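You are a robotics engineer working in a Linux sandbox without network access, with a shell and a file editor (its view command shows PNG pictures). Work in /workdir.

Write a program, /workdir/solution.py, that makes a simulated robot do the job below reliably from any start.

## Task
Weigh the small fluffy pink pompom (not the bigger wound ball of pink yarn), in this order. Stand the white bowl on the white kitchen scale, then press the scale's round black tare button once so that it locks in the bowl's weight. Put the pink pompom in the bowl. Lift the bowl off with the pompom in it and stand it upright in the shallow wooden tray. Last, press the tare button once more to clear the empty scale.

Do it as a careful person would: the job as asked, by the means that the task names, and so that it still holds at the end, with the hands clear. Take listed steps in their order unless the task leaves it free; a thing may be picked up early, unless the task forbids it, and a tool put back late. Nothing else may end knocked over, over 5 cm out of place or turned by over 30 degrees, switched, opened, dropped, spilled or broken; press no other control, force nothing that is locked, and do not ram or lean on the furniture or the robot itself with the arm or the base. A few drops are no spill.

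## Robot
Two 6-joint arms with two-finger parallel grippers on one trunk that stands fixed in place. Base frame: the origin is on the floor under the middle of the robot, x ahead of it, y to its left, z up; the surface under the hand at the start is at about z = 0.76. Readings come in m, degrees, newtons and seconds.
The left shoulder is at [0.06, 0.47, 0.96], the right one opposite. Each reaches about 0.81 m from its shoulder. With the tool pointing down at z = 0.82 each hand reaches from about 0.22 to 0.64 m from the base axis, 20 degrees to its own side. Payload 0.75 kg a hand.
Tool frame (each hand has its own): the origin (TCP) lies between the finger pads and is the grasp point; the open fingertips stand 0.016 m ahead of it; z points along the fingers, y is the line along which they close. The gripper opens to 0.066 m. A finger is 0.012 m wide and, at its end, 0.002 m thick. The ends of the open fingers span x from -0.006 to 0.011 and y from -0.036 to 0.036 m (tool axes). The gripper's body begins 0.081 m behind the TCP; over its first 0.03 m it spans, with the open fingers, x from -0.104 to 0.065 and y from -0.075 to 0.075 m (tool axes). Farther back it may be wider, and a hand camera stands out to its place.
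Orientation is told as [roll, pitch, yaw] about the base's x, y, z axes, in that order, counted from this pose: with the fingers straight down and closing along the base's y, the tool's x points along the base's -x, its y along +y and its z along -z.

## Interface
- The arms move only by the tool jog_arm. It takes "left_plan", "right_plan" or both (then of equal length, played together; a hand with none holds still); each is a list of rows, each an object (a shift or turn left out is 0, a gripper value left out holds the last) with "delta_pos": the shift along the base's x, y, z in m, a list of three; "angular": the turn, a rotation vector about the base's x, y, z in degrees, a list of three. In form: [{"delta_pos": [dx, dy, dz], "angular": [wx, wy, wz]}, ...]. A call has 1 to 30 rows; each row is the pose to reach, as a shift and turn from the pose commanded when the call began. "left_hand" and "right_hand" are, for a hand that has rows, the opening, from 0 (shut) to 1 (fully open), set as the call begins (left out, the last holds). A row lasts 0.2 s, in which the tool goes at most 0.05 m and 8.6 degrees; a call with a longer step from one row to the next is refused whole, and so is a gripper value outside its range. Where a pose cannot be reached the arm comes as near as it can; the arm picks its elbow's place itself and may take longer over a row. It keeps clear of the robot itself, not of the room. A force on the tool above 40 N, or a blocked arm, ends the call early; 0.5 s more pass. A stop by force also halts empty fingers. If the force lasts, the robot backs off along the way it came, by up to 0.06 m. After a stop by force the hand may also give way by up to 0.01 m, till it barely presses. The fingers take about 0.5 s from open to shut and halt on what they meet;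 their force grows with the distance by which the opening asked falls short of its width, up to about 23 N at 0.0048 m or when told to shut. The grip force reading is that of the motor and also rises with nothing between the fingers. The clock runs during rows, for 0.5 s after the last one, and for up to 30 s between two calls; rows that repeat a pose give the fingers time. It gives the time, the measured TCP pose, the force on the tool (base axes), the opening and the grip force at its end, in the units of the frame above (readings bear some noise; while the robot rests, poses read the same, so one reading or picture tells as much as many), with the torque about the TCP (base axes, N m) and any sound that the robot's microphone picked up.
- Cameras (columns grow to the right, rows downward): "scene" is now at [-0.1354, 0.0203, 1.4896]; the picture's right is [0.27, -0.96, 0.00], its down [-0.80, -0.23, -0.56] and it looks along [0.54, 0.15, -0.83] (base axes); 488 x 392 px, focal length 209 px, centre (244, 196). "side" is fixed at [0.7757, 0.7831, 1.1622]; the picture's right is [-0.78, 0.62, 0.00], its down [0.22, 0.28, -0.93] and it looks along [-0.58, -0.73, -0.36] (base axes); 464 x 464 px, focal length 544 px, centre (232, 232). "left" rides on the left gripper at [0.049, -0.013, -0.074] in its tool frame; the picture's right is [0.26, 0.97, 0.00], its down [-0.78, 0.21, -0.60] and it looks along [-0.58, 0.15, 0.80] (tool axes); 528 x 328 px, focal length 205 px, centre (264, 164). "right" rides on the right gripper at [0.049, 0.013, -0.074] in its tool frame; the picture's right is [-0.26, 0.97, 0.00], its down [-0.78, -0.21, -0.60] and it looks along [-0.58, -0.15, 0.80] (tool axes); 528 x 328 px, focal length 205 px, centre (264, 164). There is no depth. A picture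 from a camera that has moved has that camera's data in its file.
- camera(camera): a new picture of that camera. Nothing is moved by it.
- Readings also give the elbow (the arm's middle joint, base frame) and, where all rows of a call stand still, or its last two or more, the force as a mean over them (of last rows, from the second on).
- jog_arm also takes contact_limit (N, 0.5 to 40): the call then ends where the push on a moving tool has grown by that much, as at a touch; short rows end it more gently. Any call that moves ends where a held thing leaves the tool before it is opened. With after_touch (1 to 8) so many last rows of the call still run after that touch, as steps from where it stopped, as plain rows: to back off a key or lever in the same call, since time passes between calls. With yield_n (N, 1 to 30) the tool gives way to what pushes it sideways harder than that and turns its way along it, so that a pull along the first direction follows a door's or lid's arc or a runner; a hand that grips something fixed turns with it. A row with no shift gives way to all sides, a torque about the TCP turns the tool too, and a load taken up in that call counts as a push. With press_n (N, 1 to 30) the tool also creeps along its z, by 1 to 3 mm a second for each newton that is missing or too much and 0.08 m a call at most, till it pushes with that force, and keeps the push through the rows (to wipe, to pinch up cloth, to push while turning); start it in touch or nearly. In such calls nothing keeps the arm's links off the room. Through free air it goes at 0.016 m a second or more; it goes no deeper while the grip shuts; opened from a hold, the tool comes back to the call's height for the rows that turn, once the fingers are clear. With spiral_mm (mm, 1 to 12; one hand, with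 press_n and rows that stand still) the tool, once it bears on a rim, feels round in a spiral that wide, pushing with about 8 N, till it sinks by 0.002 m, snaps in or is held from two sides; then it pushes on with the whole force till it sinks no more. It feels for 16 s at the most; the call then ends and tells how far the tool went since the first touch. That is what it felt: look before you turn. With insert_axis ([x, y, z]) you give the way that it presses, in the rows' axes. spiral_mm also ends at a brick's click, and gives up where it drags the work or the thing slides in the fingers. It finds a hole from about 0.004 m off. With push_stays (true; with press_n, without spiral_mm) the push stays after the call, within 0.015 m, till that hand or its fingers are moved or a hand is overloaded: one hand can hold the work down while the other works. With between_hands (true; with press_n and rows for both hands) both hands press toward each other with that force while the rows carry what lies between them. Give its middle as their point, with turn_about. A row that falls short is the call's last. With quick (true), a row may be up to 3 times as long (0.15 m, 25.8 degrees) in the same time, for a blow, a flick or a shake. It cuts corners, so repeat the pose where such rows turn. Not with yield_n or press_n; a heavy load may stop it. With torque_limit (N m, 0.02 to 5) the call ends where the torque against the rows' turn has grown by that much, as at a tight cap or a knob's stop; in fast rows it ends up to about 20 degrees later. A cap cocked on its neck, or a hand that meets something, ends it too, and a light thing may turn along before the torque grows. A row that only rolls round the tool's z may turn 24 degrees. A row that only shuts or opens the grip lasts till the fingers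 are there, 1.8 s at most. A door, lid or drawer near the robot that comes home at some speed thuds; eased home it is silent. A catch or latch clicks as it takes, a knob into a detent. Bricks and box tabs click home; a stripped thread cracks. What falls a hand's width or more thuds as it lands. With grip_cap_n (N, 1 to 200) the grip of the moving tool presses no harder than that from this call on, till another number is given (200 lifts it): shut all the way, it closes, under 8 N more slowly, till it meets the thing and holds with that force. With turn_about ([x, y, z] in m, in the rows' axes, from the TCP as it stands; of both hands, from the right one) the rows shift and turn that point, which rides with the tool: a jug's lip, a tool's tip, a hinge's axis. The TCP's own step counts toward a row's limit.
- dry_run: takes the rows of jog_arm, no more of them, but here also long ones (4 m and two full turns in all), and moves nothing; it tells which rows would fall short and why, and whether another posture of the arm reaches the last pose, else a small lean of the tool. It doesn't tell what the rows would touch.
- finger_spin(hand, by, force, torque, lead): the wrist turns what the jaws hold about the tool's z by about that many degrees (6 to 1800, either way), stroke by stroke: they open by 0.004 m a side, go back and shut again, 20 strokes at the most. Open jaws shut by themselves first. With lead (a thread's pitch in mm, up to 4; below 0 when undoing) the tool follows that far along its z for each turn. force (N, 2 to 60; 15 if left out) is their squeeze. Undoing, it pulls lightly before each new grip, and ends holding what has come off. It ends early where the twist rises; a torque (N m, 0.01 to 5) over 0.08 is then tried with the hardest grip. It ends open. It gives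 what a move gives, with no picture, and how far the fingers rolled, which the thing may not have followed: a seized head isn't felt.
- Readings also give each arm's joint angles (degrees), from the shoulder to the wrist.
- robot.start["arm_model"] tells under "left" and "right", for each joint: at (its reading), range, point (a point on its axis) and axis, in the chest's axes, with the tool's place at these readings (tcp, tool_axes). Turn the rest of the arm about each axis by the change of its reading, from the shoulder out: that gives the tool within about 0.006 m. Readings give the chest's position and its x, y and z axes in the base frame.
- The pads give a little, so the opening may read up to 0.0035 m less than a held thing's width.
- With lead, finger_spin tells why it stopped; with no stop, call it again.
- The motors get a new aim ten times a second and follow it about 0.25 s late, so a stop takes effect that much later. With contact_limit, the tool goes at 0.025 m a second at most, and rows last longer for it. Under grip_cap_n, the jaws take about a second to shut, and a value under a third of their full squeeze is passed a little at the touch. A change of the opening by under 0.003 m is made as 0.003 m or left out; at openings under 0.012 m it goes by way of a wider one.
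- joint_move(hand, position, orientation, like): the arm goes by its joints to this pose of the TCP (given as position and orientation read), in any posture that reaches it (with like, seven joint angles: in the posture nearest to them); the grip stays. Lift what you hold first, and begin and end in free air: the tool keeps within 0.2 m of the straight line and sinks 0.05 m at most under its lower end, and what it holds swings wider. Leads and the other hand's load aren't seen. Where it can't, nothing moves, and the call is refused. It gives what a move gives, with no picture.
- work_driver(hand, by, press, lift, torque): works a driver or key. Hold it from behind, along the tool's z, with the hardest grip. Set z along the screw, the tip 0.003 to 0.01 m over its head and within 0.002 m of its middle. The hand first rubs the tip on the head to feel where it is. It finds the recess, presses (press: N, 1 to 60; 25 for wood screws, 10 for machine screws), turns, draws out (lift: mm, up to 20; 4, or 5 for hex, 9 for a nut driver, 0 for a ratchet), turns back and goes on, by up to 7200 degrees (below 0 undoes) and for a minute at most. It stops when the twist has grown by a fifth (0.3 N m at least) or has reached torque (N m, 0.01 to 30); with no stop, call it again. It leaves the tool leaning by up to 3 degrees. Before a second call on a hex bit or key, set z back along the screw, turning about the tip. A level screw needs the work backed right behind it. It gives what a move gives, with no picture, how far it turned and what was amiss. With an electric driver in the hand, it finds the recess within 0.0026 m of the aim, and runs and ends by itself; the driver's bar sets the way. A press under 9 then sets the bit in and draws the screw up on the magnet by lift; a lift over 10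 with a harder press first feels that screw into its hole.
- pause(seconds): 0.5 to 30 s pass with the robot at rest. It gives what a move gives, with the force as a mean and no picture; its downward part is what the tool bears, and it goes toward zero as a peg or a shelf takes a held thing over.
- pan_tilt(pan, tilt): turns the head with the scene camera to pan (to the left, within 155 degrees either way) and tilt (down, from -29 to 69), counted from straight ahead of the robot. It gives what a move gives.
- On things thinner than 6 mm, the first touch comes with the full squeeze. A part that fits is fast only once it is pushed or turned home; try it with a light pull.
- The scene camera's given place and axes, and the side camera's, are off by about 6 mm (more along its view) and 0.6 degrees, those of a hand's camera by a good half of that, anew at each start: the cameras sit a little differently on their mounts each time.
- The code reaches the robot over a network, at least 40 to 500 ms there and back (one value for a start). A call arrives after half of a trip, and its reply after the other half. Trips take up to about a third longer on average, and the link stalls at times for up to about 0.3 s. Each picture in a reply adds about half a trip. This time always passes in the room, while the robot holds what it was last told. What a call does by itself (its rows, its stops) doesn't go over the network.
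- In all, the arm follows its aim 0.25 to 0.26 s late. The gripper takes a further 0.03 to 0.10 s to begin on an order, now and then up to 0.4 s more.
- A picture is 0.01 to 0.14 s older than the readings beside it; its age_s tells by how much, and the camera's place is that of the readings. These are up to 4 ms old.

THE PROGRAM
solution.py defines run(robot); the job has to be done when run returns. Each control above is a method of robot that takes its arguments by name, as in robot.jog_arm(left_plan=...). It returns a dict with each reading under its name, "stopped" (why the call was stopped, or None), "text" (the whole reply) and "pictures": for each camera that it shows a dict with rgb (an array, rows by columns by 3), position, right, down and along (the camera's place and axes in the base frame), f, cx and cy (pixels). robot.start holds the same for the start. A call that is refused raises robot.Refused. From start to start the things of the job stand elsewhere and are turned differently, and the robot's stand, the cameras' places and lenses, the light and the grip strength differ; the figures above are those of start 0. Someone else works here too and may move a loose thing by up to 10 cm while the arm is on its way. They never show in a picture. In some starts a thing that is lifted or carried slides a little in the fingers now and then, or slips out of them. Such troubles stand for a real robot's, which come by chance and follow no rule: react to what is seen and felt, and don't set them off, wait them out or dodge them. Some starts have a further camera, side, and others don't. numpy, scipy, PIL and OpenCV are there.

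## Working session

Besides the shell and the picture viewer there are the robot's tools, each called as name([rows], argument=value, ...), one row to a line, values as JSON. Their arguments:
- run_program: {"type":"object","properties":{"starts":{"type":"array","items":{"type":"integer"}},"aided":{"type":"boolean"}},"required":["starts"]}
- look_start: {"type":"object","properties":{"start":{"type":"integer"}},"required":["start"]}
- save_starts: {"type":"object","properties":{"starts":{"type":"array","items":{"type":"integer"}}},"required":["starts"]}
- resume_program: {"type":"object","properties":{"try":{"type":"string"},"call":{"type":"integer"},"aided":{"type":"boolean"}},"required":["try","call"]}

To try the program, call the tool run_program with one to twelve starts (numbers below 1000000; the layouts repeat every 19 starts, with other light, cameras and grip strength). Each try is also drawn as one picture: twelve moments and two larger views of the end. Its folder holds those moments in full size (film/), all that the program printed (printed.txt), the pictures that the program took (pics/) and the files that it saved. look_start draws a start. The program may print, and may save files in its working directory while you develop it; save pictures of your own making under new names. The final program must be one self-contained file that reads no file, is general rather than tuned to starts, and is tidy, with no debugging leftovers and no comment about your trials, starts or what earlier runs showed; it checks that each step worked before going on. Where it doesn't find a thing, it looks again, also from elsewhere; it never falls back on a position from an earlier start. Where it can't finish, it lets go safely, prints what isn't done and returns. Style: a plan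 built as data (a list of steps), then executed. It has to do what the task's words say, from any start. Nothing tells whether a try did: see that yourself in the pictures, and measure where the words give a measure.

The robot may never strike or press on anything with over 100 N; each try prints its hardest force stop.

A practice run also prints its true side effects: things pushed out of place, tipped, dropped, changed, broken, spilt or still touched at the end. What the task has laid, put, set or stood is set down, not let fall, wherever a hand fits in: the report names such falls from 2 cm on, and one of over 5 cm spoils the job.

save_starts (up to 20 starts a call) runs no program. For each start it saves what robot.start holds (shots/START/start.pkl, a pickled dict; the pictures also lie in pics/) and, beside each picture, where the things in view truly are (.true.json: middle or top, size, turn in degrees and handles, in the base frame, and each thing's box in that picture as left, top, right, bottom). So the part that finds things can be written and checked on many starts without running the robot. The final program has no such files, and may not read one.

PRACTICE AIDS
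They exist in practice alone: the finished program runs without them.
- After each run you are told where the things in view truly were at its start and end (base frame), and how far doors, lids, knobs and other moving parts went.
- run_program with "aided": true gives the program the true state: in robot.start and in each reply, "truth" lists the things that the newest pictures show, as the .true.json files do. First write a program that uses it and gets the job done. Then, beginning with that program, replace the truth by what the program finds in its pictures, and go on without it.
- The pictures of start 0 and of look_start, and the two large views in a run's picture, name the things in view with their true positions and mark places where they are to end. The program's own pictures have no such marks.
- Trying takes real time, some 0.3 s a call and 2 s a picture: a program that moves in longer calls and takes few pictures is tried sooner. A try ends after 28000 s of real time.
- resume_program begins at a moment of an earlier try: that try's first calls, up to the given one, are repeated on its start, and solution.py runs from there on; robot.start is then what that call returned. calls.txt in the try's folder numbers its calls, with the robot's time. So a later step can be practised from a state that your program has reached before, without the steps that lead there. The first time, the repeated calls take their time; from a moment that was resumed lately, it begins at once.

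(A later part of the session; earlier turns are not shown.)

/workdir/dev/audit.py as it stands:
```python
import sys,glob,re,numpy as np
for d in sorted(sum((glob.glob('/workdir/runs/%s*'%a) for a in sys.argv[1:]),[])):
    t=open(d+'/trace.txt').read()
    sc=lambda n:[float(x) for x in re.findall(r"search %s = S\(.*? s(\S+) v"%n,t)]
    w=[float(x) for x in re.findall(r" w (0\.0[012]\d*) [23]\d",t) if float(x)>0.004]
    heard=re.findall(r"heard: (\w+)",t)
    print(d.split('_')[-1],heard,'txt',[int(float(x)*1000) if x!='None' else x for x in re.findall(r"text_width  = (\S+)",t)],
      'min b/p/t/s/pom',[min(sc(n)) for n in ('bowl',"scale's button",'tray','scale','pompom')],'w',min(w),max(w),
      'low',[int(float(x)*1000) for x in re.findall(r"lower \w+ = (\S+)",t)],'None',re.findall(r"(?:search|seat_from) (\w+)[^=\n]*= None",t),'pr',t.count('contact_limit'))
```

```bash
cd /workdir && python3 dev/audit.py 018 | cut -c6-190; for r in 53381 220079; do echo == $r; grep -B40 -A8 "SETBACK" runs/018_start$r/trace.txt | grep "search bowl\|SETBACK" | cut -c1-110; done; grep -B4 -A2 click runs/018_start64499/trace.txt | grep -v "PIC\|search" | cut -c1-150
```

```text
108961 ['click', 'click'] txt [49, 29, 49, 29] min b/p/t/s/pom [0.78, 0.95, 0.75, 0.97, 0.84] w 0.0099 0.011 low [5, 2, 1] None [] pr 4
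20021 ['click', 'click'] txt [49, 29, 49, 29] min b/p/t/s/pom [0.79, 0.95, 0.94, 0.94, 0.85] w 0.0092 0.0102 low [7, 0, 1] None [] pr 2
220079 ['click', 'click'] txt [49, 29, 49, 29] min b/p/t/s/pom [0.8, 0.95, 0.91, 0.9, 0.87] w 0.0088 0.0098 low [4, 2, 1] None ['bowl'] pr 3
31139 ['click', 'click'] txt [49, 29, 49, 29] min b/p/t/s/pom [0.78, 0.96, 0.8, 0.92, 0.85] w 0.0091 0.0097 low [4, 1, 0] None [] pr 4
331199 ['click', 'click'] txt [49, 29, 49, 29] min b/p/t/s/pom [0.85, 0.95, 0.95, 0.91, 0.94] w 0.0095 0.0098 low [3, 3, 1] None [] pr 4
42257 ['click', 'click'] txt [49, 29, 49, 29] min b/p/t/s/pom [0.73, 0.94, 0.8, 0.94, 0.91] w 0.0095 0.0099 low [3, 2, 0] None [] pr 4
442319 ['click', 'click'] txt [47, 'None', 49, 29] min b/p/t/s/pom [0.8, 0.93, 0.8, 0.89, 0.71] w 0.0089 0.0096 low [5, 1, 3] None [] pr 2
53381 ['click', 'click'] txt [49, 29, 49, 29] min b/p/t/s/pom [0.8, 0.92, 0.84, 0.8, 0.87] w 0.0086 0.0096 low [5, 1, 2] None ['bowl'] pr 2
64499 ['click', 'click'] txt [49, 29, 49, 29] min b/p/t/s/pom [0.81, 0.95, 0.87, 0.9, 0.87] w 0.01 0.01 low [5, 6, 4] None [] pr 2
75617 ['click', 'click'] txt [49, 29, 49, 29] min b/p/t/s/pom [0.65, 0.85, 0.72, 0.81, 0.82] w 0.0088 0.0106 low [6, 0, 7] None ['tray', 'tray'] pr 4
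86729 ['click', 'click'] txt [49, 29, 49, 29] min b/p/t/s/pom [0.76, 0.95, 0.89, 0.82, 0.85] w 0.0091 0.0152 low [8, 2, 42, 6] None [] pr 2
97847 ['click', 'click'] txt [49, 29, 49, 29] min b/p/t/s/pom [0.8, 0.96, 0.86, 0.92, 0.85] w 0.009 0.0101 low [4, 3, 4] None [] pr 2
== 53381
    search bowl = S([ 0.3862 -0.2649  0.7698] yaw-0 tilt0 slant[-0. -0.] s0.93 v1.00)
    search bowl = S([ 0.3891 -0.2623  0.7559] yaw-0 tilt0 slant[-3. -1.] s1.00 v0.50)
    search bowl = None
  !! SETBACK the bowl isn't where it was
    search bowl = S([ 0.4278 -0.1832  0.7698] yaw-0 tilt0 slant[-0. -0.] s0.90 v1.00)
== 220079
    search bowl = S([ 0.3789 -0.2608  0.7663] yaw-0 tilt0 slant[-0. -0.] s0.92 v1.00)
    search bowl = S([ 0.3884 -0.2837  0.7615] yaw-0 tilt0 slant[3. 0.] s1.00 v0.57)
    search bowl = None
  !! SETBACK the bowl isn't where it was
    search bowl = S([ 0.3622 -0.208   0.7678] yaw-0 tilt0 slant[-0. -0.] s0.97 v1.00)
48 t78 r d [  1  -1 -15] [0 0 0] {} -> [0.3402, 0.0035, 0.8111] F [1.1, 4.5, 4.5] w 0.0 21  
50 t81 r d [  3   4 -44] [0 0 0] {'contact_limit': 8} -> [0.3409, 0.0038, 0.7949] F [5.0, 8.0, 0.8] w 0.0 21  ['heard: click', 'stopped in row 5 (righ
51 t83 r d [ -2   1 103] [0 0 0] {} -> [0.3396, 0.0028, 0.8808] F [0.9, -0.9, -8.5] w 0.0 21  
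52 t84 r d [-1  2 17] [ 2 -1  0] {} -> [0.3382, 0.0077, 0.9024] F [13.8, 23.1, 0.5] w 0.0 21  
--
141 t231 r d [  1   1 -14] [0 0 0] {} -> [0.3393, 0.004, 0.8108] F [-0.7, -3.6, 4.6] w 0.0 21  
143 t234 r d [  5   1 -43] [0 0 0] {'contact_limit': 8} -> [0.3391, 0.0037, 0.7948] F [-3.3, -6.2, -0.9] w 0.0 21  ['heard: click', 'stopped in row 5 
144 t236 r d [ -1   1 103] [0 0 0] {} -> [0.3388, 0.0026, 0.8804] F [0.2, -0.2, -8.0] w 0.0 22  
145 t237 r d [-1  2 17] [ 2 -1  0] {} -> [0.3385, 0.0057, 0.8976] F [1.6, 1.2, -6.9] w 0.0 22  
```

```bash
cd /workdir && grep -B4 -A7 "search tray = None\|s0.65" runs/018_start75617/trace.txt | grep "PIC\|search\|seat\|--" | sed -E "s/ tilt.*\] s/ s/" | cut -c1-100; grep -h "search tray = S" runs/01[5-8]*/trace.txt | sed -E 's/.* s([0-9.]+) v.*/\1/' | sort -n | head -12 | tr '\n' ' '
```

```text
118 PIC left []
119 PIC scene []
    search bowl = S([0.2891 0.2556 0.8247] yaw-0 s0.81 v0.88)
    search tray = None
    seat_from tray = None
127 PIC scene []
    search bowl = S([0.3023 0.2662 0.7632] yaw-0 s0.65 v1.00)
    search scale = S([0.4295 0.0081 0.7625] yaw0 s0.82 v1.00)
    search tray = S([0.2971 0.2639 0.7579] yaw99 s0.74 v0.82)
    search pompom = S([0.3062 0.2628 0.76  ] yaw0 s0.94 v1.00)
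    seated bowl tray = True
129 PIC scene []
    search bowl = S([0.2979 0.2639 0.7681] yaw-0 s0.74 v1.00)
0.68 0.69 0.71 0.72 0.73 0.73 0.73 0.73 0.73 0.73 0.74 0.74 
```

```bash
cd /workdir && ls && cat dev/mk.sh && wc -l src/*.py && cat src/a_head.py src/b_things.py
```

```text
dev
pics
runs
shots
solution.py
src
src_bak_012
src_bak_014
start0
cd /workdir; cat src/[a-z]_*.py > dev/sol.py
if [ "$1" = dev ]; then cat dev/sol.py dev/layouts.py dev/wrap.py > solution.py; echo "FAULTS = {$2}" >> solution.py; fi
if [ "$1" = final ]; then cp dev/sol.py solution.py; fi
  140 src/a_head.py
  106 src/b_things.py
  142 src/c_view.py
  118 src/d_fit.py
  162 src/e_hand.py
  114 src/f_table.py
  252 src/g_steps.py
 1034 total
"""Weigh the pink pompom: bowl on the scale, tare, pompom in, bowl to the tray, tare.

The things are found by fitting their outlines to the edges in a picture. The
scene camera tells roughly where they stand; the hand cameras then measure them
against the fingers, because the arms' own readings are too coarse for that.
All lengths are in metres, all angles in degrees.
"""
from copy import copy
from dataclasses import dataclass, field, replace
from itertools import pairwise, product

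import cv2
import numpy as np
from scipy.ndimage import map_coordinates
from scipy.spatial.transform import Rotation

TABLE = 0.76
UP = np.array([0.0, 0.0, 1.0])
FINGERS_DOWN = np.diag([-1.0, 1.0, -1.0])
FULL_OPENING = 0.066
ARM, WRIST = 0.606, 0.2                             # shoulder to wrist when stretched; wrist to TCP
RIM_OPENING, IN_BOWL_OPENING = 0.046, 0.050
FULL_GRIP, SOFT_GRIP = 200, 5                       # newtons at most
CARRY_PACE, SLOW_PACE = 0.015, 0.008                # for each row of 0.2 s
LEAST_TILT = 10                                     # below this the bowl counts as upright
STRETCH = 0.035                                     # of a carry, between checks of the grip
FINGERTIP = np.array([0.003, 0.0, 0.016])           # tool frame


# ------------------------------------------------------------------ geometry

def turn(vector):
    """Matrix of a rotation vector."""
    return Rotation.from_rotvec(np.array(vector, float), degrees=True).as_matrix()


def turn_vector(matrix):
    return Rotation.from_matrix(matrix).as_rotvec(degrees=True)


def heading(angle):
    """Level unit vectors at these angles from the base's x."""
    angle = np.radians(angle)
    return np.stack([np.cos(angle), np.sin(angle), 0 * angle], axis=-1)


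def bearing(vector):
    return float(np.degrees(np.arctan2(vector[1], vector[0])))


def length(vector):
    return float(np.linalg.norm(vector))


def unit(vectors):
    return vectors / (np.linalg.norm(vectors, axis=-1, keepdims=True) + 1e-12)


def angle_between(a, b):
    return float(np.degrees(np.arccos(np.clip(unit(a) @ unit(b), -1, 1))))


def leaning(yaw, lean, toward):
    """Tool axes with the fingers down, turned by yaw, their tips swung toward a bearing."""
    return turn(lean * heading(toward - 90)) @ turn(yaw * UP) @ FINGERS_DOWN


def level_gap(a, b):
    return length((a - b)[:2])


def ring(centre, radius, count):
    """Points and tangents of a level circle, anticlockwise."""
    angles = np.arange(count) * 360 / count
    return np.add(centre, radius * heading(angles)), heading(angles + 90)


def frame(centre, size, count, corner=0.0):
    """Points and tangents of a level rectangle with round corners, anticlockwise."""
    points, tangents = [], []
    for side in range(4):
        out, along = heading(90.0 * side), heading(90.0 * side + 90)
        depth, span = size[side % 2] / 2, size[1 - side % 2] / 2 - corner
        steps = max(2, round(count * span / sum(size)))
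        for share in (np.arange(steps) + 0.5) / steps * 2 - 1:
            points.append(depth * out + share * span * along)
            tangents.append(along)
        for angle in (90.0 * side + 22, 90.0 * side + 68) if corner else ():
            points.append((depth - corner) * out + span * along + corner * heading(angle))
            tangents.append(heading(angle + 90))
    return np.add(centre, points), np.array(tangents)


def inverted(edge):
    return edge[0], -edge[1]


def joined(*edges):
    return tuple(np.concatenate(part) for part in zip(*edges))


def box_distance(points, size, height):
    """Distance of points from an upright box that stands on the origin."""
    beyond = np.abs(points - [0, 0, height / 2]) - np.array([*size, height]) / 2
    return np.linalg.norm(np.maximum(beyond, 0), axis=1) + np.minimum(beyond.max(axis=1), 0)


@dataclass
class Pose:
    position: np.ndarray
    axes: np.ndarray = field(default_factory=lambda: np.eye(3))

    def place(self, points):
        return np.asarray(points) @ self.axes.T + self.position

    def local(self, points):
        return (np.asarray(points) - self.position) @ self.axes

    def shifted(self, shift):
        return replace(self, position=self.position + shift)

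    def backed(self, distance):
        return self.shifted(-distance * self.axes[:, 2])

    def turned(self, matrix, pivot):
        return Pose(matrix @ (self.position - pivot) + pivot, matrix @ self.axes)

    def righted(self, pivot):
        return self.turned(turn(self.tilt * unit(np.cross(self.axes[:, 2], UP))), pivot)

    def __matmul__(self, inner):
        return Pose(self.place(inner.position), self.axes @ inner.axes)

    @property
    def inverse(self):
        return Pose(self.local(np.zeros(3)), self.axes.T)

    @property
    def tilt(self):
        return angle_between(self.axes[:, 2], UP)


# ---------------------------------------------------------------- the things
# Each has its origin in the middle of its underside. Its edges are points with
# tangents that have the brighter side on their left, seen from above. Its seat is
# where another thing is to stand on it, give or take the play.

class Scale:
    name = "scale"
    size, height = (0.22, 0.17), 0.018
    yaws, least_score = range(0, 360, 6), 0.72
    seat, play, top = np.array([0.022, 0.0, height]), (0.025, 0.025), size
    button = np.array([-0.086, -0.055, height + 0.003])
    display = np.array([-0.0855, 0.0, height])
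    edges = joined(frame([0, 0, height - 0.001], size, 56, corner=0.02),
                   inverted(frame(display, (0.023, 0.060), 18)),
                   inverted(ring(button - 0.001 * UP, 0.0086, 10)))
    hull = edges[0]

    def distance(self, points):
        return box_distance(points, self.size, self.height)


class Panel:
    """The scale's end with the display and the button, which the bowl leaves free."""
    name = "scale's button"
    height = Scale.height
    yaws, least_score = Scale.yaws, 0.62
    edges = tuple(part[Scale.edges[0][:, 0] < -0.03] for part in Scale.edges)


class Tray:
    name = "tray"
    size, height = (0.26, 0.17), 0.03
    yaws, least_score = range(0, 180, 4), 0.68
    seat, play, top = np.array([0.0, 0.0, 0.004]), (0.055, 0.016), (0.244, 0.154)
    edges = joined(frame([0, 0, height], size, 56), inverted(frame([0, 0, height], top, 40)))
    hull = edges[0]

    def distance(self, points):
        hollow = box_distance(points - self.seat, self.top, 1.0)
        return np.maximum(box_distance(points, self.size, self.height), -hollow)


class Bowl:
    name = "bowl"
    height = 0.068
    yaws, least_score = (0,), 0.64
    seat, play, top = np.array([0.0, 0.0, 0.008]), (0.048, 0.048), (0.096, 0.096)
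    profile = ((0.075, 0.066), (0.0735, 0.057), (0.0705, 0.047), (0.066, 0.037),
               (0.059, 0.027), (0.049, 0.017), (0.032, 0.0))                # radius, height
    edges = ring([0, 0, 0.0665], 0.075, 72)
    hull = np.concatenate([ring([0, 0, z], radius, 36)[0] for radius, z in profile])

    def silhouette(self, eye):
        """The edges as seen from an eye, to which the wall may show beyond the rim."""
        out, (radii, heights) = heading(np.arange(0, 360, 5.0)), np.array(self.profile).T
        outermost = ((radii - (out @ eye)[:, None]) / (eye[2] - heights)).argmax(axis=1)
        return radii[outermost, None] * out + heights[outermost, None] * UP, self.edges[1]

    def distance(self, points):
        return np.linalg.norm(points[:, None] - self.hull, axis=2).min(axis=1)


class Pompom:
    name = "pompom"
    radius, fluff = 0.02, 0.0225
    height = radius                                 # of its middle, by which it is located
    hull = ring([0, 0, height], radius, 8)[0]

    def distance(self, points):
        return np.linalg.norm(points - self.radius * UP, axis=1) - self.radius


SCALE, PANEL, TRAY, BOWL, POMPOM = Scale(), Panel(), Tray(), Bowl(), Pompom()


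def finger_edges(width):
    """Outline of the open fingers as the hand's camera sees it, in the tool frame."""
    edges = []
    for side in (1, -1):
        top, inner = np.array([[0.0083, side * width / 2, 0.016], [-0.0017, side * width / 2, 0.016]])
        for start, way, span, sense in ((top, [0.205, side * 0.43, -1], 0.028, side),
                                        (inner, [-0.345, side * 0.091, -1], 0.04, -side),
                                        (inner, [1, 0, 0], 0.008, side)):
            points = start + np.linspace(0.002, span, 10)[:, None] * way
            edges.append((points, np.tile(sense * unit(np.array(way, float)), (10, 1))))
    return joined(*edges)


def finger_sections(width, side):
    """Corners of one finger's cross sections from its tip back, in the tool frame."""
    sections = ((0.016, (-0.002, 0.0085), 0.002), (-0.014, (-0.013, 0.0145), 0.014),
                (-0.028, (-0.018, 0.02), 0.022), (-0.044, (-0.023, 0.023), 0.028),
                (-0.068, (-0.03, 0.023), 0.031))
    return np.array([[(x, side * (width / 2 + y), z) for x, y in product(xs, (0, thickness))]
                     for z, xs, thickness in sections])


def gripper_points(width):
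    """Points on the fingers, the gripper's body and the camera, in the tool frame."""
    fingers = [np.linspace(near, far, 3).reshape(-1, 3) for side in (1, -1)
               for near, far in pairwise(finger_sections(width, side))]
    body = product(np.linspace(-0.104, 0.065, 7), np.linspace(-0.075, 0.075, 6), [-0.081])
    camera = product([0.03, 0.07], [-0.03, 0.0, 0.03], [-0.07])
    return np.concatenate([*fingers, list(body), list(camera)])
```

```bash
cd /workdir && cat src/c_view.py src/d_fit.py
```

```text
# ------------------------------------------------------------------ pictures

class View:
    """A picture, its camera, and which of its pixels the robot leaves free."""

    def __init__(self, picture):
        self.rgb = np.asarray(picture["rgb"], np.float32)
        self.camera = Pose(np.array(picture["position"], float),
                           np.array([picture[k] for k in ("right", "down", "along")], float).T)
        self.focal = picture["f"]
        self.middle = np.array([picture["cx"], picture["cy"]]) - 0.5
        self.free = np.ones(self.rgb.shape[:2], np.uint8)
        self.pivot = None                           # the TCP, where the camera rides on a hand
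        self.shade = np.log(cv2.GaussianBlur(self.rgb @ np.float32([0.1, 0.3, 0.6]), (0, 0), 0.8) + 20)
        self.slope = np.gradient(self.shade)[::-1]
        self.two_way = np.zeros_like(self.shade)    # what an edge of the wrong sense is worth

    def lenient(self):
        """The same view, in which either of two white things may be the brighter."""
        view = copy(self)
        view.two_way = 0.7 * (cv2.erode(self.shade, np.ones((5, 5))) > np.percentile(self.shade, 99) - 0.35)
        return view

    def project(self, points):
        seen = self.camera.local(points)
        return self.middle + self.focal * seen[..., :2] / np.maximum(seen[..., 2:], 0.005)

    def rays(self, pixels):
        across = (np.asarray(pixels) - self.middle) / self.focal
        return unit(np.concatenate([across, np.ones_like(across[..., :1])], -1) @ self.camera.axes.T)

    def at_height(self, ray, height):
        return self.camera.position + ray * (height - self.camera.position[2]) / min(ray[2], -1e-3)

    def normals(self, points, tangents):
        """Unit vectors in the picture that point across edges, to their brighter side."""
        along = unit(self.project(points + 1e-4 * tangents) - self.project(points))
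        return np.stack([along[:, 1], -along[:, 0]], axis=1)

    def hide(self, points, margin=3):
        """Mark the convex hull of these points as covered."""
        pixels = np.clip(self.project(points), -5000, 5000).astype(np.int32)
        hull = cv2.convexHull(pixels)
        cv2.fillConvexPoly(self.free, hull, 0)
        cv2.polylines(self.free, [hull], True, 0, 2 * margin)

    def hide_dark(self):
        """Mark as covered what is large and much darker than the table: the arms."""
        grid = np.array(list(product(np.linspace(0.25, 0.6, 12), np.linspace(-0.5, 0.5, 30), [TABLE])))
        table = np.percentile(self.sample(self.shade, self.project(grid)), 40)
        dark = cv2.morphologyEx((self.shade < table - 0.35).astype(np.uint8), cv2.MORPH_OPEN, np.ones((5, 5)))
        self.free[cv2.dilate(dark, np.ones((5, 5))) > 0] = 0

    def shows(self, pixels):
        column, row = np.moveaxis(np.round(pixels).astype(int), -1, 0)
        rows, columns = self.free.shape
        inside = (column > 1) & (column < columns - 2) & (row > 1) & (row < rows - 2)
        return inside & (self.free[row.clip(0, rows - 1), column.clip(0, columns - 1)] > 0)

    @staticmethod
    def sample(image, pixels):
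        return map_coordinates(image, [pixels[..., 1], pixels[..., 0]], order=1, mode="nearest")

    def edges_near(self, points, tangents, reach):
        """For each outline point the picture's matching edge within reach (pixels).

        Returns the edges' pixels, the normals, and weights from 0 (none) to 1 (clear).
        """
        pixels, normals = self.project(points), self.normals(points, tangents)
        steps = np.linspace(-reach - 0.5, reach + 0.5, 2 * round(3 * reach) + 5)
        probes = pixels[:, None] + steps[:, None] * normals[:, None]
        slope = np.stack([self.sample(part, probes) for part in self.slope], axis=-1)
        rise = (slope * normals[:, None]).sum(axis=-1)
        worth = np.where(rise > 0, 1.0, self.sample(self.two_way, probes))
        rise = np.abs(rise)
        peak = (rise > np.roll(rise, 1, 1)) & (rise >= np.roll(rise, -1, 1)) & self.shows(probes)
        peak &= rise > 0.88 * np.linalg.norm(slope, axis=-1)
        peak[:, [0, -1]] = False
        merit = np.sqrt(rise) * worth * peak * np.exp(-0.5 * (steps / reach) ** 2)
        best = np.arange(len(points)), merit.argmax(axis=1)
        return probes[best], normals, (np.minimum(rise / 0.035, 1) * worth * peak)[best]


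def align(view, outline, values, expected, spread, reaches):
    """Vary values until outline(values) lies on the picture's edges.

    Each value is held to what is expected by its spread. Returns the values, the
    share of the visible outline that lies on edges, and the share that is visible.
    """
    values, spread = np.array(values, float), np.array(spread, float)
    for reach in reaches:
        targets, normals, weights = view.edges_near(*outline(values), reach)

        def misses(trial):
            return ((view.project(outline(trial)[0]) - targets) * normals).sum(axis=1)

        miss = misses(values)
        slopes = np.stack([misses(values + 0.01 * step) - miss for step in np.diag(spread)], 1) / 0.01
        step, noise = np.zeros(len(values)), 0.7 + 0.35 * reach
        for _ in range(4):
            trust = weights / (1 + ((miss + slopes @ step) / (0.6 * noise)) ** 2) / noise ** 2
            step = -np.linalg.solve(slopes.T * trust @ slopes + np.eye(len(values)),
                                    slopes.T * trust @ miss + (values - expected) / spread)
        values += step * spread
    points, tangents = outline(values)
    visible = view.shows(view.project(points))
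    weights = view.edges_near(points, tangents, 1.3)[2]
    return values, weights[visible].sum() / max(1, visible.sum()), visible.mean()


def candidates(view, thing, centre, half_size, cell=0.004, count=4):
    """Likely upright poses of a thing whose underside is level with centre."""
    xs, ys = (np.arange(c - h - 0.17, c + h + 0.17, cell) for c, h in zip(centre, half_size))
    grid = np.stack(np.meshgrid(xs, ys, [centre[2] + thing.height], indexing="ij"), -1)[:, :, 0]
    pixels = view.project(grid)
    shown = view.shows(pixels)
    slope = np.stack(np.gradient(cv2.GaussianBlur(view.sample(view.shade, pixels), (0, 0), 0.7)), -1)
    slope *= shown[..., None] / np.hypot(np.linalg.norm(slope, axis=-1, keepdims=True), 0.05)
    strength = np.linalg.norm(slope, axis=-1)
    answers = []
    for angle in range(0, 360, 15):
        match = np.maximum(slope @ heading(angle)[:2] / (strength + 1e-9), 0) ** 6 * strength
        match = cv2.GaussianBlur(cv2.dilate(match.astype(np.float32), np.ones((3, 3))), (0, 0), 0.8)
        answers.append(np.where(shown, match, 0.3).astype(np.float32))
    border = int(0.17 / cell)
    rows, columns = len(xs) - 2 * border, len(ys) - 2 * border
    scores = np.zeros((len(thing.yaws), rows, columns), np.float32)
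    for score, yaw in zip(scores, thing.yaws):
        points, tangents = (part @ turn(yaw * UP).T for part in thing.edges)
        for (row, column), tangent in zip(np.round(points[:, :2] / cell).astype(int) + border, tangents):
            answer = answers[round((bearing(tangent) + 90) / 15) % 24]
            score += answer[row:row + rows, column:column + columns]
    found, gap = [], max(2, round(0.012 / cell))
    for _ in range(count):
        k, row, column = np.unravel_index(scores.argmax(), scores.shape)
        found.append(Pose(np.array([xs[row + border], ys[column + border], centre[2]]),
                          turn(thing.yaws[k] * UP)))
        scores[tuple(slice(max(0, at - span), at + span + 1)
                     for at, span in ((k, 2), (row, gap), (column, gap)))] = 0
    return found


@dataclass
class Sighting:
    pose: Pose                  # where the thing stands
    apparent: Pose              # the same, with the error in the hand's tilt left in
    score: float
    visible: float

    @property
    def merit(self):
        return (self.score - 0.5) * self.visible

    @property
    def slant(self):
        return self.apparent.axes @ self.pose.axes.T


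def fit(view, thing, guess, spread, tries, tilted=False):
    """The best fit of a thing's outline from several starting points round a guess.

    The spread is that of its level place, height, yaw and slant. The slant is put
    down to the hand that bears the camera, unless the thing may be tilted.
    """
    wall_shows = thing is BOWL and (tilted or view.pivot is not None)
    points, tangents = BOWL.silhouette(guess.local(view.camera.position)) if wall_shows else thing.edges

    def posed(values):
        pose, slant = Pose(values[:3], turn(values[3] * UP) @ guess.axes), turn([*values[4:], 0])
        if tilted or view.pivot is None:
            return [pose.turned(slant, pose.place(thing.height * UP))] * 2
        return pose, pose.turned(slant, view.pivot)

    def outline(values):
        apparent = posed(values)[1]
        return apparent.place(points), tangents @ apparent.axes.T

    expected, spread = np.array([*guess.position, 0, 0, 0]), np.take(spread, [0, 0, 1, 2, 3, 3])
    scatter = np.random.default_rng(0).normal(size=(tries, 6)) * spread * [0.3, 0.3, 1, 0.3, 1, 1]
    scatter[0] = 0
    reaches = (2, 1.5, 1, 1) if view.pivot is None else (18, 13, 9, 6, 4, 3, 2, 1.5, 1.5)
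    results = [align(view, outline, expected + offset, expected, spread, reaches) for offset in scatter]
    return best_of(Sighting(*posed(values), *quality) for values, *quality in results)


def best_of(sightings):
    return max(sightings, key=lambda sighting: sighting.merit)


def search(view, thing, centre, half_size, known=None):
    """The best sighting of a thing round centre, or None. A known pose is preferred."""
    if thing is POMPOM:
        return search_pompom(view, centre, half_size)
    guesses = ([known] if known else []) + candidates(view, thing, centre, half_size)
    from_head = view.pivot is None
    spread, tries = ((0.02, 0.006, 10, 0.1), 1) if from_head else ((0.015, 0.006, 4, 3.5), 6)
    sightings = [fit(view, thing, guess, spread, tries) for guess in guesses]
    best = max(sightings, key=lambda s: s.merit + (0.06 if known and s is sightings[0] else 0))
    if thing is BOWL and best.score < 0.8:          # it may be seen against the white scale
        spread = (*spread[:3], 2 * spread[3])
        best = best_of([best] + [fit(other, BOWL, guess, spread, 2 * tries)
                                 for other, guess in product((view, view.lenient()), guesses)])
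    if thing is BOWL and best.score < 0.75 and from_head:                   # or lean on something
        for _ in range(3):
            tipped = best_of(fit(view, BOWL, guess, (0.02, 0.01, 1, 14), 12, tilted=True)
                             for guess in guesses)
            guesses = [tipped.pose]
        if tipped.score > max(0.7, best.score + 0.15) and tipped.pose.tilt >= LEAST_TILT:
            best = tipped
    if best.pose.tilt < LEAST_TILT:
        best.pose = best.pose.righted(best.pose.place(thing.height * UP) if from_head else view.pivot)
    return best if best.score > thing.least_score and best.visible > (0.3 if from_head else 0.2) else None


def pink_balls(view):
    """Direction and distance of each pink patch, taken as a ball of the pompom's size."""
    red, green, blue = np.log(cv2.GaussianBlur(view.rgb, (0, 0), 1.0) + 8).transpose(2, 0, 1)
    pink = (red - green > 0.4) & (blue - green > 0.12) & (red > blue) & (red > 3.4)
    pink = cv2.morphologyEx(pink.astype(np.uint8), cv2.MORPH_CLOSE, np.ones((3, 3)))
    count, labels = cv2.connectedComponents(pink)
    balls = []
    for label in range(1, count):
        patch = (labels == label).astype(np.uint8)
        depth = cv2.distanceTransform(patch, cv2.DIST_L2, 5)
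        if depth.max() < 1.9:
            continue
        core = (depth > 0.4 * depth.max()).astype(np.uint8)
        without_tail = patch & (cv2.distanceTransform(1 - core, cv2.DIST_L2, 5) <= 0.4 * depth.max() + 1)
        rays = view.rays(np.argwhere(without_tail)[:, ::-1])
        solid_angles = (rays @ view.camera.axes[:, 2]) ** 3 / view.focal ** 2
        balls.append((unit(solid_angles @ rays), POMPOM.fluff / np.sqrt(solid_angles.sum() / np.pi)))
    return balls


def search_pompom(view, centre, half_size):
    """The pink ball round centre that is nearest to the pompom's size, or None."""
    sightings = []
    for ray, distance in pink_balls(view):
        middle = view.at_height(ray, centre[2] + POMPOM.radius)
        size = length(middle - view.camera.position) / distance
        if 0.55 < size < 1.3 and (np.abs(middle - centre)[:2] < half_size).all():
            pose = Pose(middle - POMPOM.radius * UP)
            sightings.append(Sighting(pose, pose, score=1 - abs(size - 1), visible=1.0))
    return max(sightings, key=lambda s: s.score, default=None)


def text_width(view, scale):
    """How wide the centred text on the display is, judged by its farther end; None if it doesn't show."""
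    across, along = np.linspace(-0.008, 0.008, 17), np.linspace(-0.0285, 0.0285, 58)
    grid = np.stack(np.meshgrid(across, along, [0.0], indexing="ij"), -1)[:, :, 0] + SCALE.display
    pixels = view.project(scale.place(grid))
    shown = view.shows(pixels).all(axis=0)
    if not (shown[:40].all() or shown[-40:].all()):
        return None
    shade = view.sample(view.shade, pixels[:, shown])
    darkness = np.percentile(shade, 75) - shade.min(axis=0)
    inked = along[shown][darkness > 0.5 * np.percentile(darkness, 90)]
    return 2 * float(np.abs(inked).max()) if darkness.max() > 0.15 else None
```

```bash
cd /workdir && cat src/e_hand.py src/f_table.py
```

```text
# ------------------------------------------------------------------ the hands

class Setback(Exception):
    """Something went wrong that a fresh look and another attempt may mend."""


class Hand:
    """One arm with its gripper and camera. Poses are in the arm's own readings."""

    def __init__(self, robot, name):
        self.robot, self.name = robot, name
        self.side = 1 if name == "left" else -1
        self.shoulder = np.array([0.06, 0.47 * self.side, 0.96])
        self.rest = Pose(np.array([0.30, 0.42 * self.side, 1.05]), FINGERS_DOWN)
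        self.note(robot.start)
        self.load = None                            # what the fingers hold
        self.trail = []                             # the way that the load has come
        self.first_grip = None                      # width and squeeze as the load was taken
        self.misled = []                            # poses from which a thing wasn't found
        view = View(robot.start["pictures"][name])
        self.mount = self.pose.inverse @ view.camera
        self.camera_error = self.calibrate(view)

    def note(self, reply):
        turned = Rotation.from_euler("xyz", reply[f"{self.name}_orientation"], degrees=True)
        self.pose = Pose(np.array(reply[f"{self.name}_position"], float), turned.as_matrix() @ FINGERS_DOWN)
        self.width, self.squeeze = reply[f"{self.name}_width"], reply[f"{self.name}_finger_force"]

    def calibrate(self, view):
        """How far the camera sits from its given place, judged by the fingers in its picture."""
        points, tangents = finger_edges(self.width)
        view.pivot = self.pose.position
        fits = [align(view, lambda error: (self.pose.place(points - error), tangents @ self.pose.axes.T),
                      start, np.zeros(3), [0.003] * 3, (14, 12, 10, 8, 5, 3, 2, 1.5))
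                for start in [(0, 0, 0), *product((-0.003, 0.003), repeat=3)]]
        error, score, _ = max(fits, key=lambda result: result[1])
        return error if score > 0.6 else np.zeros(3)

    def look(self):
        view = View(self.robot.camera(camera=self.name)["pictures"][self.name])
        self.pose = view.camera @ self.mount.inverse
        view.camera = view.camera.shifted(self.pose.axes @ self.camera_error)
        view.pivot = self.pose.position
        for side in (1, -1):
            for near, far in pairwise(finger_sections(self.width, side)):
                view.hide(self.pose.place([*near, *far]))
        if self.load is POMPOM:
            view.hide(self.pose.place(list(product((-0.022, 0.022), (-0.012, 0.012), (-0.02, 0.026)))))
        return view

    def spot(self, thing, guess, slack):
        """Sight a thing within slack of a guess. Returns the sighting and the view."""
        view = self.look()
        sighting = search(view, thing, guess.position, (slack, slack), guess)
        if not sighting or level_gap(sighting.pose.position, guess.position) > slack:
            self.misled.append(self.pose)
            raise Setback(f"the {thing.name} isn't where it was")
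        return sighting, view

    def way_to(self, target):
        return target.position - self.pose.position, turn_vector(target.axes @ self.pose.axes.T)

    def jog(self, target, opening=None, pace=0.03, wait=0, **limits):
        """One call toward a pose. Returns its reply; only a touch that was asked for may stop it."""
        shift, rotation = self.way_to(target)
        count = int(np.clip(np.ceil(max(length(shift) / pace, length(rotation) / 6)), 1, 30 - wait))
        shares = np.minimum(np.arange(1, count + wait + 1) / count, 1)
        order = {f"{self.name}_plan": [{"delta_pos": (share * shift).tolist(),
                                        "angular": (share * rotation).tolist()} for share in shares]}
        if opening is not None:
            order[f"{self.name}_hand"] = opening / FULL_OPENING
        reply = self.robot.jog_arm(**order, **limits)
        self.note(reply)
        if self.load and self.width < 0.002:
            thing, self.load = self.load, None
            raise Setback(f"the {thing.name} has left the fingers")
        if reply["stopped"] and "as much as was asked" not in reply["stopped"]:
            raise Setback(reply["stopped"])
        return reply

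    def grasp(self, thing, force):
        self.load, self.trail = thing, []
        self.jog(self.pose, 0.0, wait=7, grip_cap_n=force)
        if self.width > 0.025:
            raise Setback(f"the fingers haven't closed on the {thing.name}")
        self.first_grip = self.width, self.squeeze

    @property
    def firm(self):
        width, squeeze = self.first_grip
        return abs(self.width / width - 1) < 0.35 and self.squeeze > 0.7 * squeeze

    def tighten(self):
        """Shut the fingers again if their grip has loosened. Returns whether it is firm."""
        for _ in range(2):
            if not self.firm:
                self.jog(self.pose, 0.0, wait=3)
        return self.firm

    def release(self):
        opening, self.load = (RIM_OPENING if self.load is BOWL else IN_BOWL_OPENING), None
        self.jog(self.pose, opening, wait=4, grip_cap_n=FULL_GRIP)

    def move(self, target, opening=None, pace=0.03, tolerance=0.004):
        """Go to a pose, making up for what the joints' friction holds back. Returns the miss."""
        if self.load:
            self.trail.append(self.pose)
        made_up = 0.0
        for _ in range(3):
            self.jog(target, opening, pace)
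            miss = length(target.position - self.pose.position)
            made_up += miss
            if miss > 0.045:
                raise Setback(f"the {self.name} hand doesn't get where it should")
            if miss < tolerance or made_up > 0.04:
                break
        return miss

    def lower(self, target):
        """Bring the load down to about this pose; the bowl goes on until it bears. Returns the miss."""
        if self.load is not BOWL:
            return self.move(target, pace=SLOW_PACE)
        self.move(target.shifted(0.008 * UP), pace=SLOW_PACE, tolerance=0.006)
        for _ in range(4):
            height = self.pose.position[2]
            self.jog(self.pose, wait=20, press_n=4, insert_axis=[0, 0, -1])
            if height - self.pose.position[2] < 0.02:
                break
        return length(target.position - self.pose.position)

    def put_back(self):
        """Return the load by the way it came and set it down where it was taken."""
        self.jog(self.pose, wait=4)
        trail = self.trail[:]
        for pose in reversed(trail[1:]):
            self.move(pose, pace=CARRY_PACE, tolerance=0.01)
        if trail:
            self.lower(trail[0])
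        self.release()

    def park(self):
        """Draw back along the fingers until clear of the things, then go to rest."""
        if self.pose.position[2] < 0.89:
            self.jog(self.pose.backed(0.93 - self.pose.position[2]))
        if length(self.rest.position - self.pose.position) > 0.04:
            self.jog(self.rest, FULL_OPENING, pace=0.04)

    def strain(self, pose):
        """A cost for poses in which the arm is stretched, folded, or its wrist straight or twisted."""
        wrist = pose.backed(WRIST).position - self.shoulder
        stretch, out = length(wrist) / ARM, heading(bearing(wrist))
        slope = np.arcsin(unit(wrist)[2]) - np.arccos(min(stretch, 1))
        bend = angle_between(np.cos(slope) * out + np.sin(slope) * UP, pose.axes[:, 2])
        return (40 * max(0, stretch - 0.92) + 20 * max(0, 0.3 - stretch) + max(0, 35 - bend) / 10
                + (angle_between(-pose.axes[:, 0], out) / 120) ** 4)

    def reaches(self, *poses):
        rows = [{"delta_pos": shift.tolist(), "angular": rotation.tolist()}
                for shift, rotation in map(self.way_to, poses)]
        return "fall short" not in self.robot.dry_run(**{f"{self.name}_plan": rows})["text"]


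# ---------------------------------------------------------- what stands where

class Table:
    """The things' poses as last seen from afar, and the robot that looks at them."""
    middle, half_size = np.array([0.43, 0.0, TABLE]), (0.27, 0.72)

    def __init__(self, robot):
        self.robot = robot
        self.hands = [Hand(robot, name) for name in ("right", "left")]
        self.poses = {}

    def scene(self):
        return View(self.robot.camera(camera="scene")["pictures"]["scene"])

    def viewpoints(self):
        """Pictures of the table: from the head, turned several ways, and then from the hands."""
        for hand in self.hands:
            hand.park()
        for pan in (0, 25, -25):
            self.robot.pan_tilt(pan=pan, tilt=58)
            yield self.scene()
        for hand, (x, y) in product(self.hands, ((0.30, 0.40), (0.30, 0.14), (0.45, 0.20))):
            hand.jog(Pose(np.array([x, y * hand.side, 1.0]), FINGERS_DOWN), FULL_OPENING)
            view = hand.look()
            hand.jog(hand.rest)
            yield view

    def survey(self, *needed):
        """Find the things afresh, looking from one place after another until the needed ones show."""
        seen = set()
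        for view in self.viewpoints():
            found = {}
            for thing in (BOWL, SCALE, TRAY, POMPOM):
                sighting = search(view, thing, self.middle, self.half_size, self.poses.get(thing))
                if sighting:
                    found[thing] = sighting.pose
                    view.hide(sighting.apparent.place(thing.hull), margin=1)
            for thing in (SCALE, TRAY, BOWL, POMPOM):
                if thing in found and thing not in seen:
                    self.poses[thing] = self.settled(thing, found[thing], view)
                    seen.add(thing)
            if seen.issuperset(needed):
                return
        raise Setback("can't find the " + " or the ".join(t.name for t in needed if t not in seen))

    def settled(self, thing, pose, view):
        """Slide a pose along the line of sight until the thing stands on what is under it."""
        top = pose.place(thing.height * UP)
        bases = {BOWL: (SCALE, TRAY), POMPOM: (BOWL, SCALE, TRAY)}.get(thing, ())
        for base in [*filter(self.poses.get, bases), None]:
            level = self.poses[base].place(base.seat)[2] if base else TABLE
            moved = pose.shifted(view.at_height(top - view.camera.position, level + thing.height) - top)
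            if not base or (2 * np.abs(self.poses[base].local(moved.position)[:2]) < base.top).all():
                return moved

    def seated(self, thing, base):
        """Whether a thing stands in its place on or in another."""
        if thing not in self.poses:
            return False
        offset = self.poses[base].local(self.poses[thing].position) - base.seat
        return (np.abs(offset[:2]) < base.play).all() and self.poses[thing].tilt < LEAST_TILT

    def clearance(self, points, ignore=()):
        """How near these points come to the things."""
        return min((thing.distance(pose.local(points)).min() for thing, pose in self.poses.items()
                    if thing not in ignore), default=1.0)

    def choose(self, hand, options, opening, ignore=()):
        """Of the options (pose, cost), the reachable pose that is easiest and has room round it.

        A way of approach from which nothing was found before gives way to another.
        """
        points = gripper_points(opening)

        def whole_cost(option):
            pose, cost = option
            swept = np.concatenate([pose.backed(back).place(points) for back in (0, 0.03)])
            room = min(self.clearance(swept, ignore), swept[:, 2].min() - TABLE + 0.02)
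            tried = sum(length(other.local(pose.position)[:2]) < 0.04
                        and length(turn_vector(pose.axes @ other.axes.T)) < 30 for other in hand.misled)
            return cost + hand.strain(pose) + 150 * max(0, 0.02 - room) + 0.5 * tried

        for pose, _ in sorted(options, key=whole_cost)[:12]:
            if hand.reaches(pose.backed(0.1), pose):
                return pose
        raise Setback(f"the {hand.name} hand doesn't reach there")

    def handiest(self, options, *places):
        """The hand whose options at all these places are nearest and strain it least."""
        def effort(hand, place):
            return min(cost + hand.strain(pose) + 2 * level_gap(pose.position, hand.shoulder)
                       for pose, cost in options(hand, place))

        return min(self.hands, key=lambda hand: sum(effort(hand, place) for place in places))

    def seat_from(self, bowl, base):
        """The level way from the carried bowl to its seat as the head sees it, or None.

        Where the hand hides too much of the bowl, it is taken to be where the arm holds it.
        """
        view = self.scene()
        view.hide_dark()
        sighting = search(view, BOWL, bowl.position, (0.04, 0.04), bowl)
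        carried = sighting.pose if sighting and sighting.pose.tilt < LEAST_TILT else bowl
        view.hide(carried.place(BOWL.hull), margin=1)
        known = self.poses[base]
        sighting = search(view, base, known.position, (0.12, 0.12), known)
        if not sighting:
            return None
        top = carried.place(BOWL.height * UP)
        top = view.at_height(top - view.camera.position, bowl.position[2] + BOWL.height)
        return (self.settled(base, sighting.pose, view).place(base.seat) - top) * [1, 1, 0]
```

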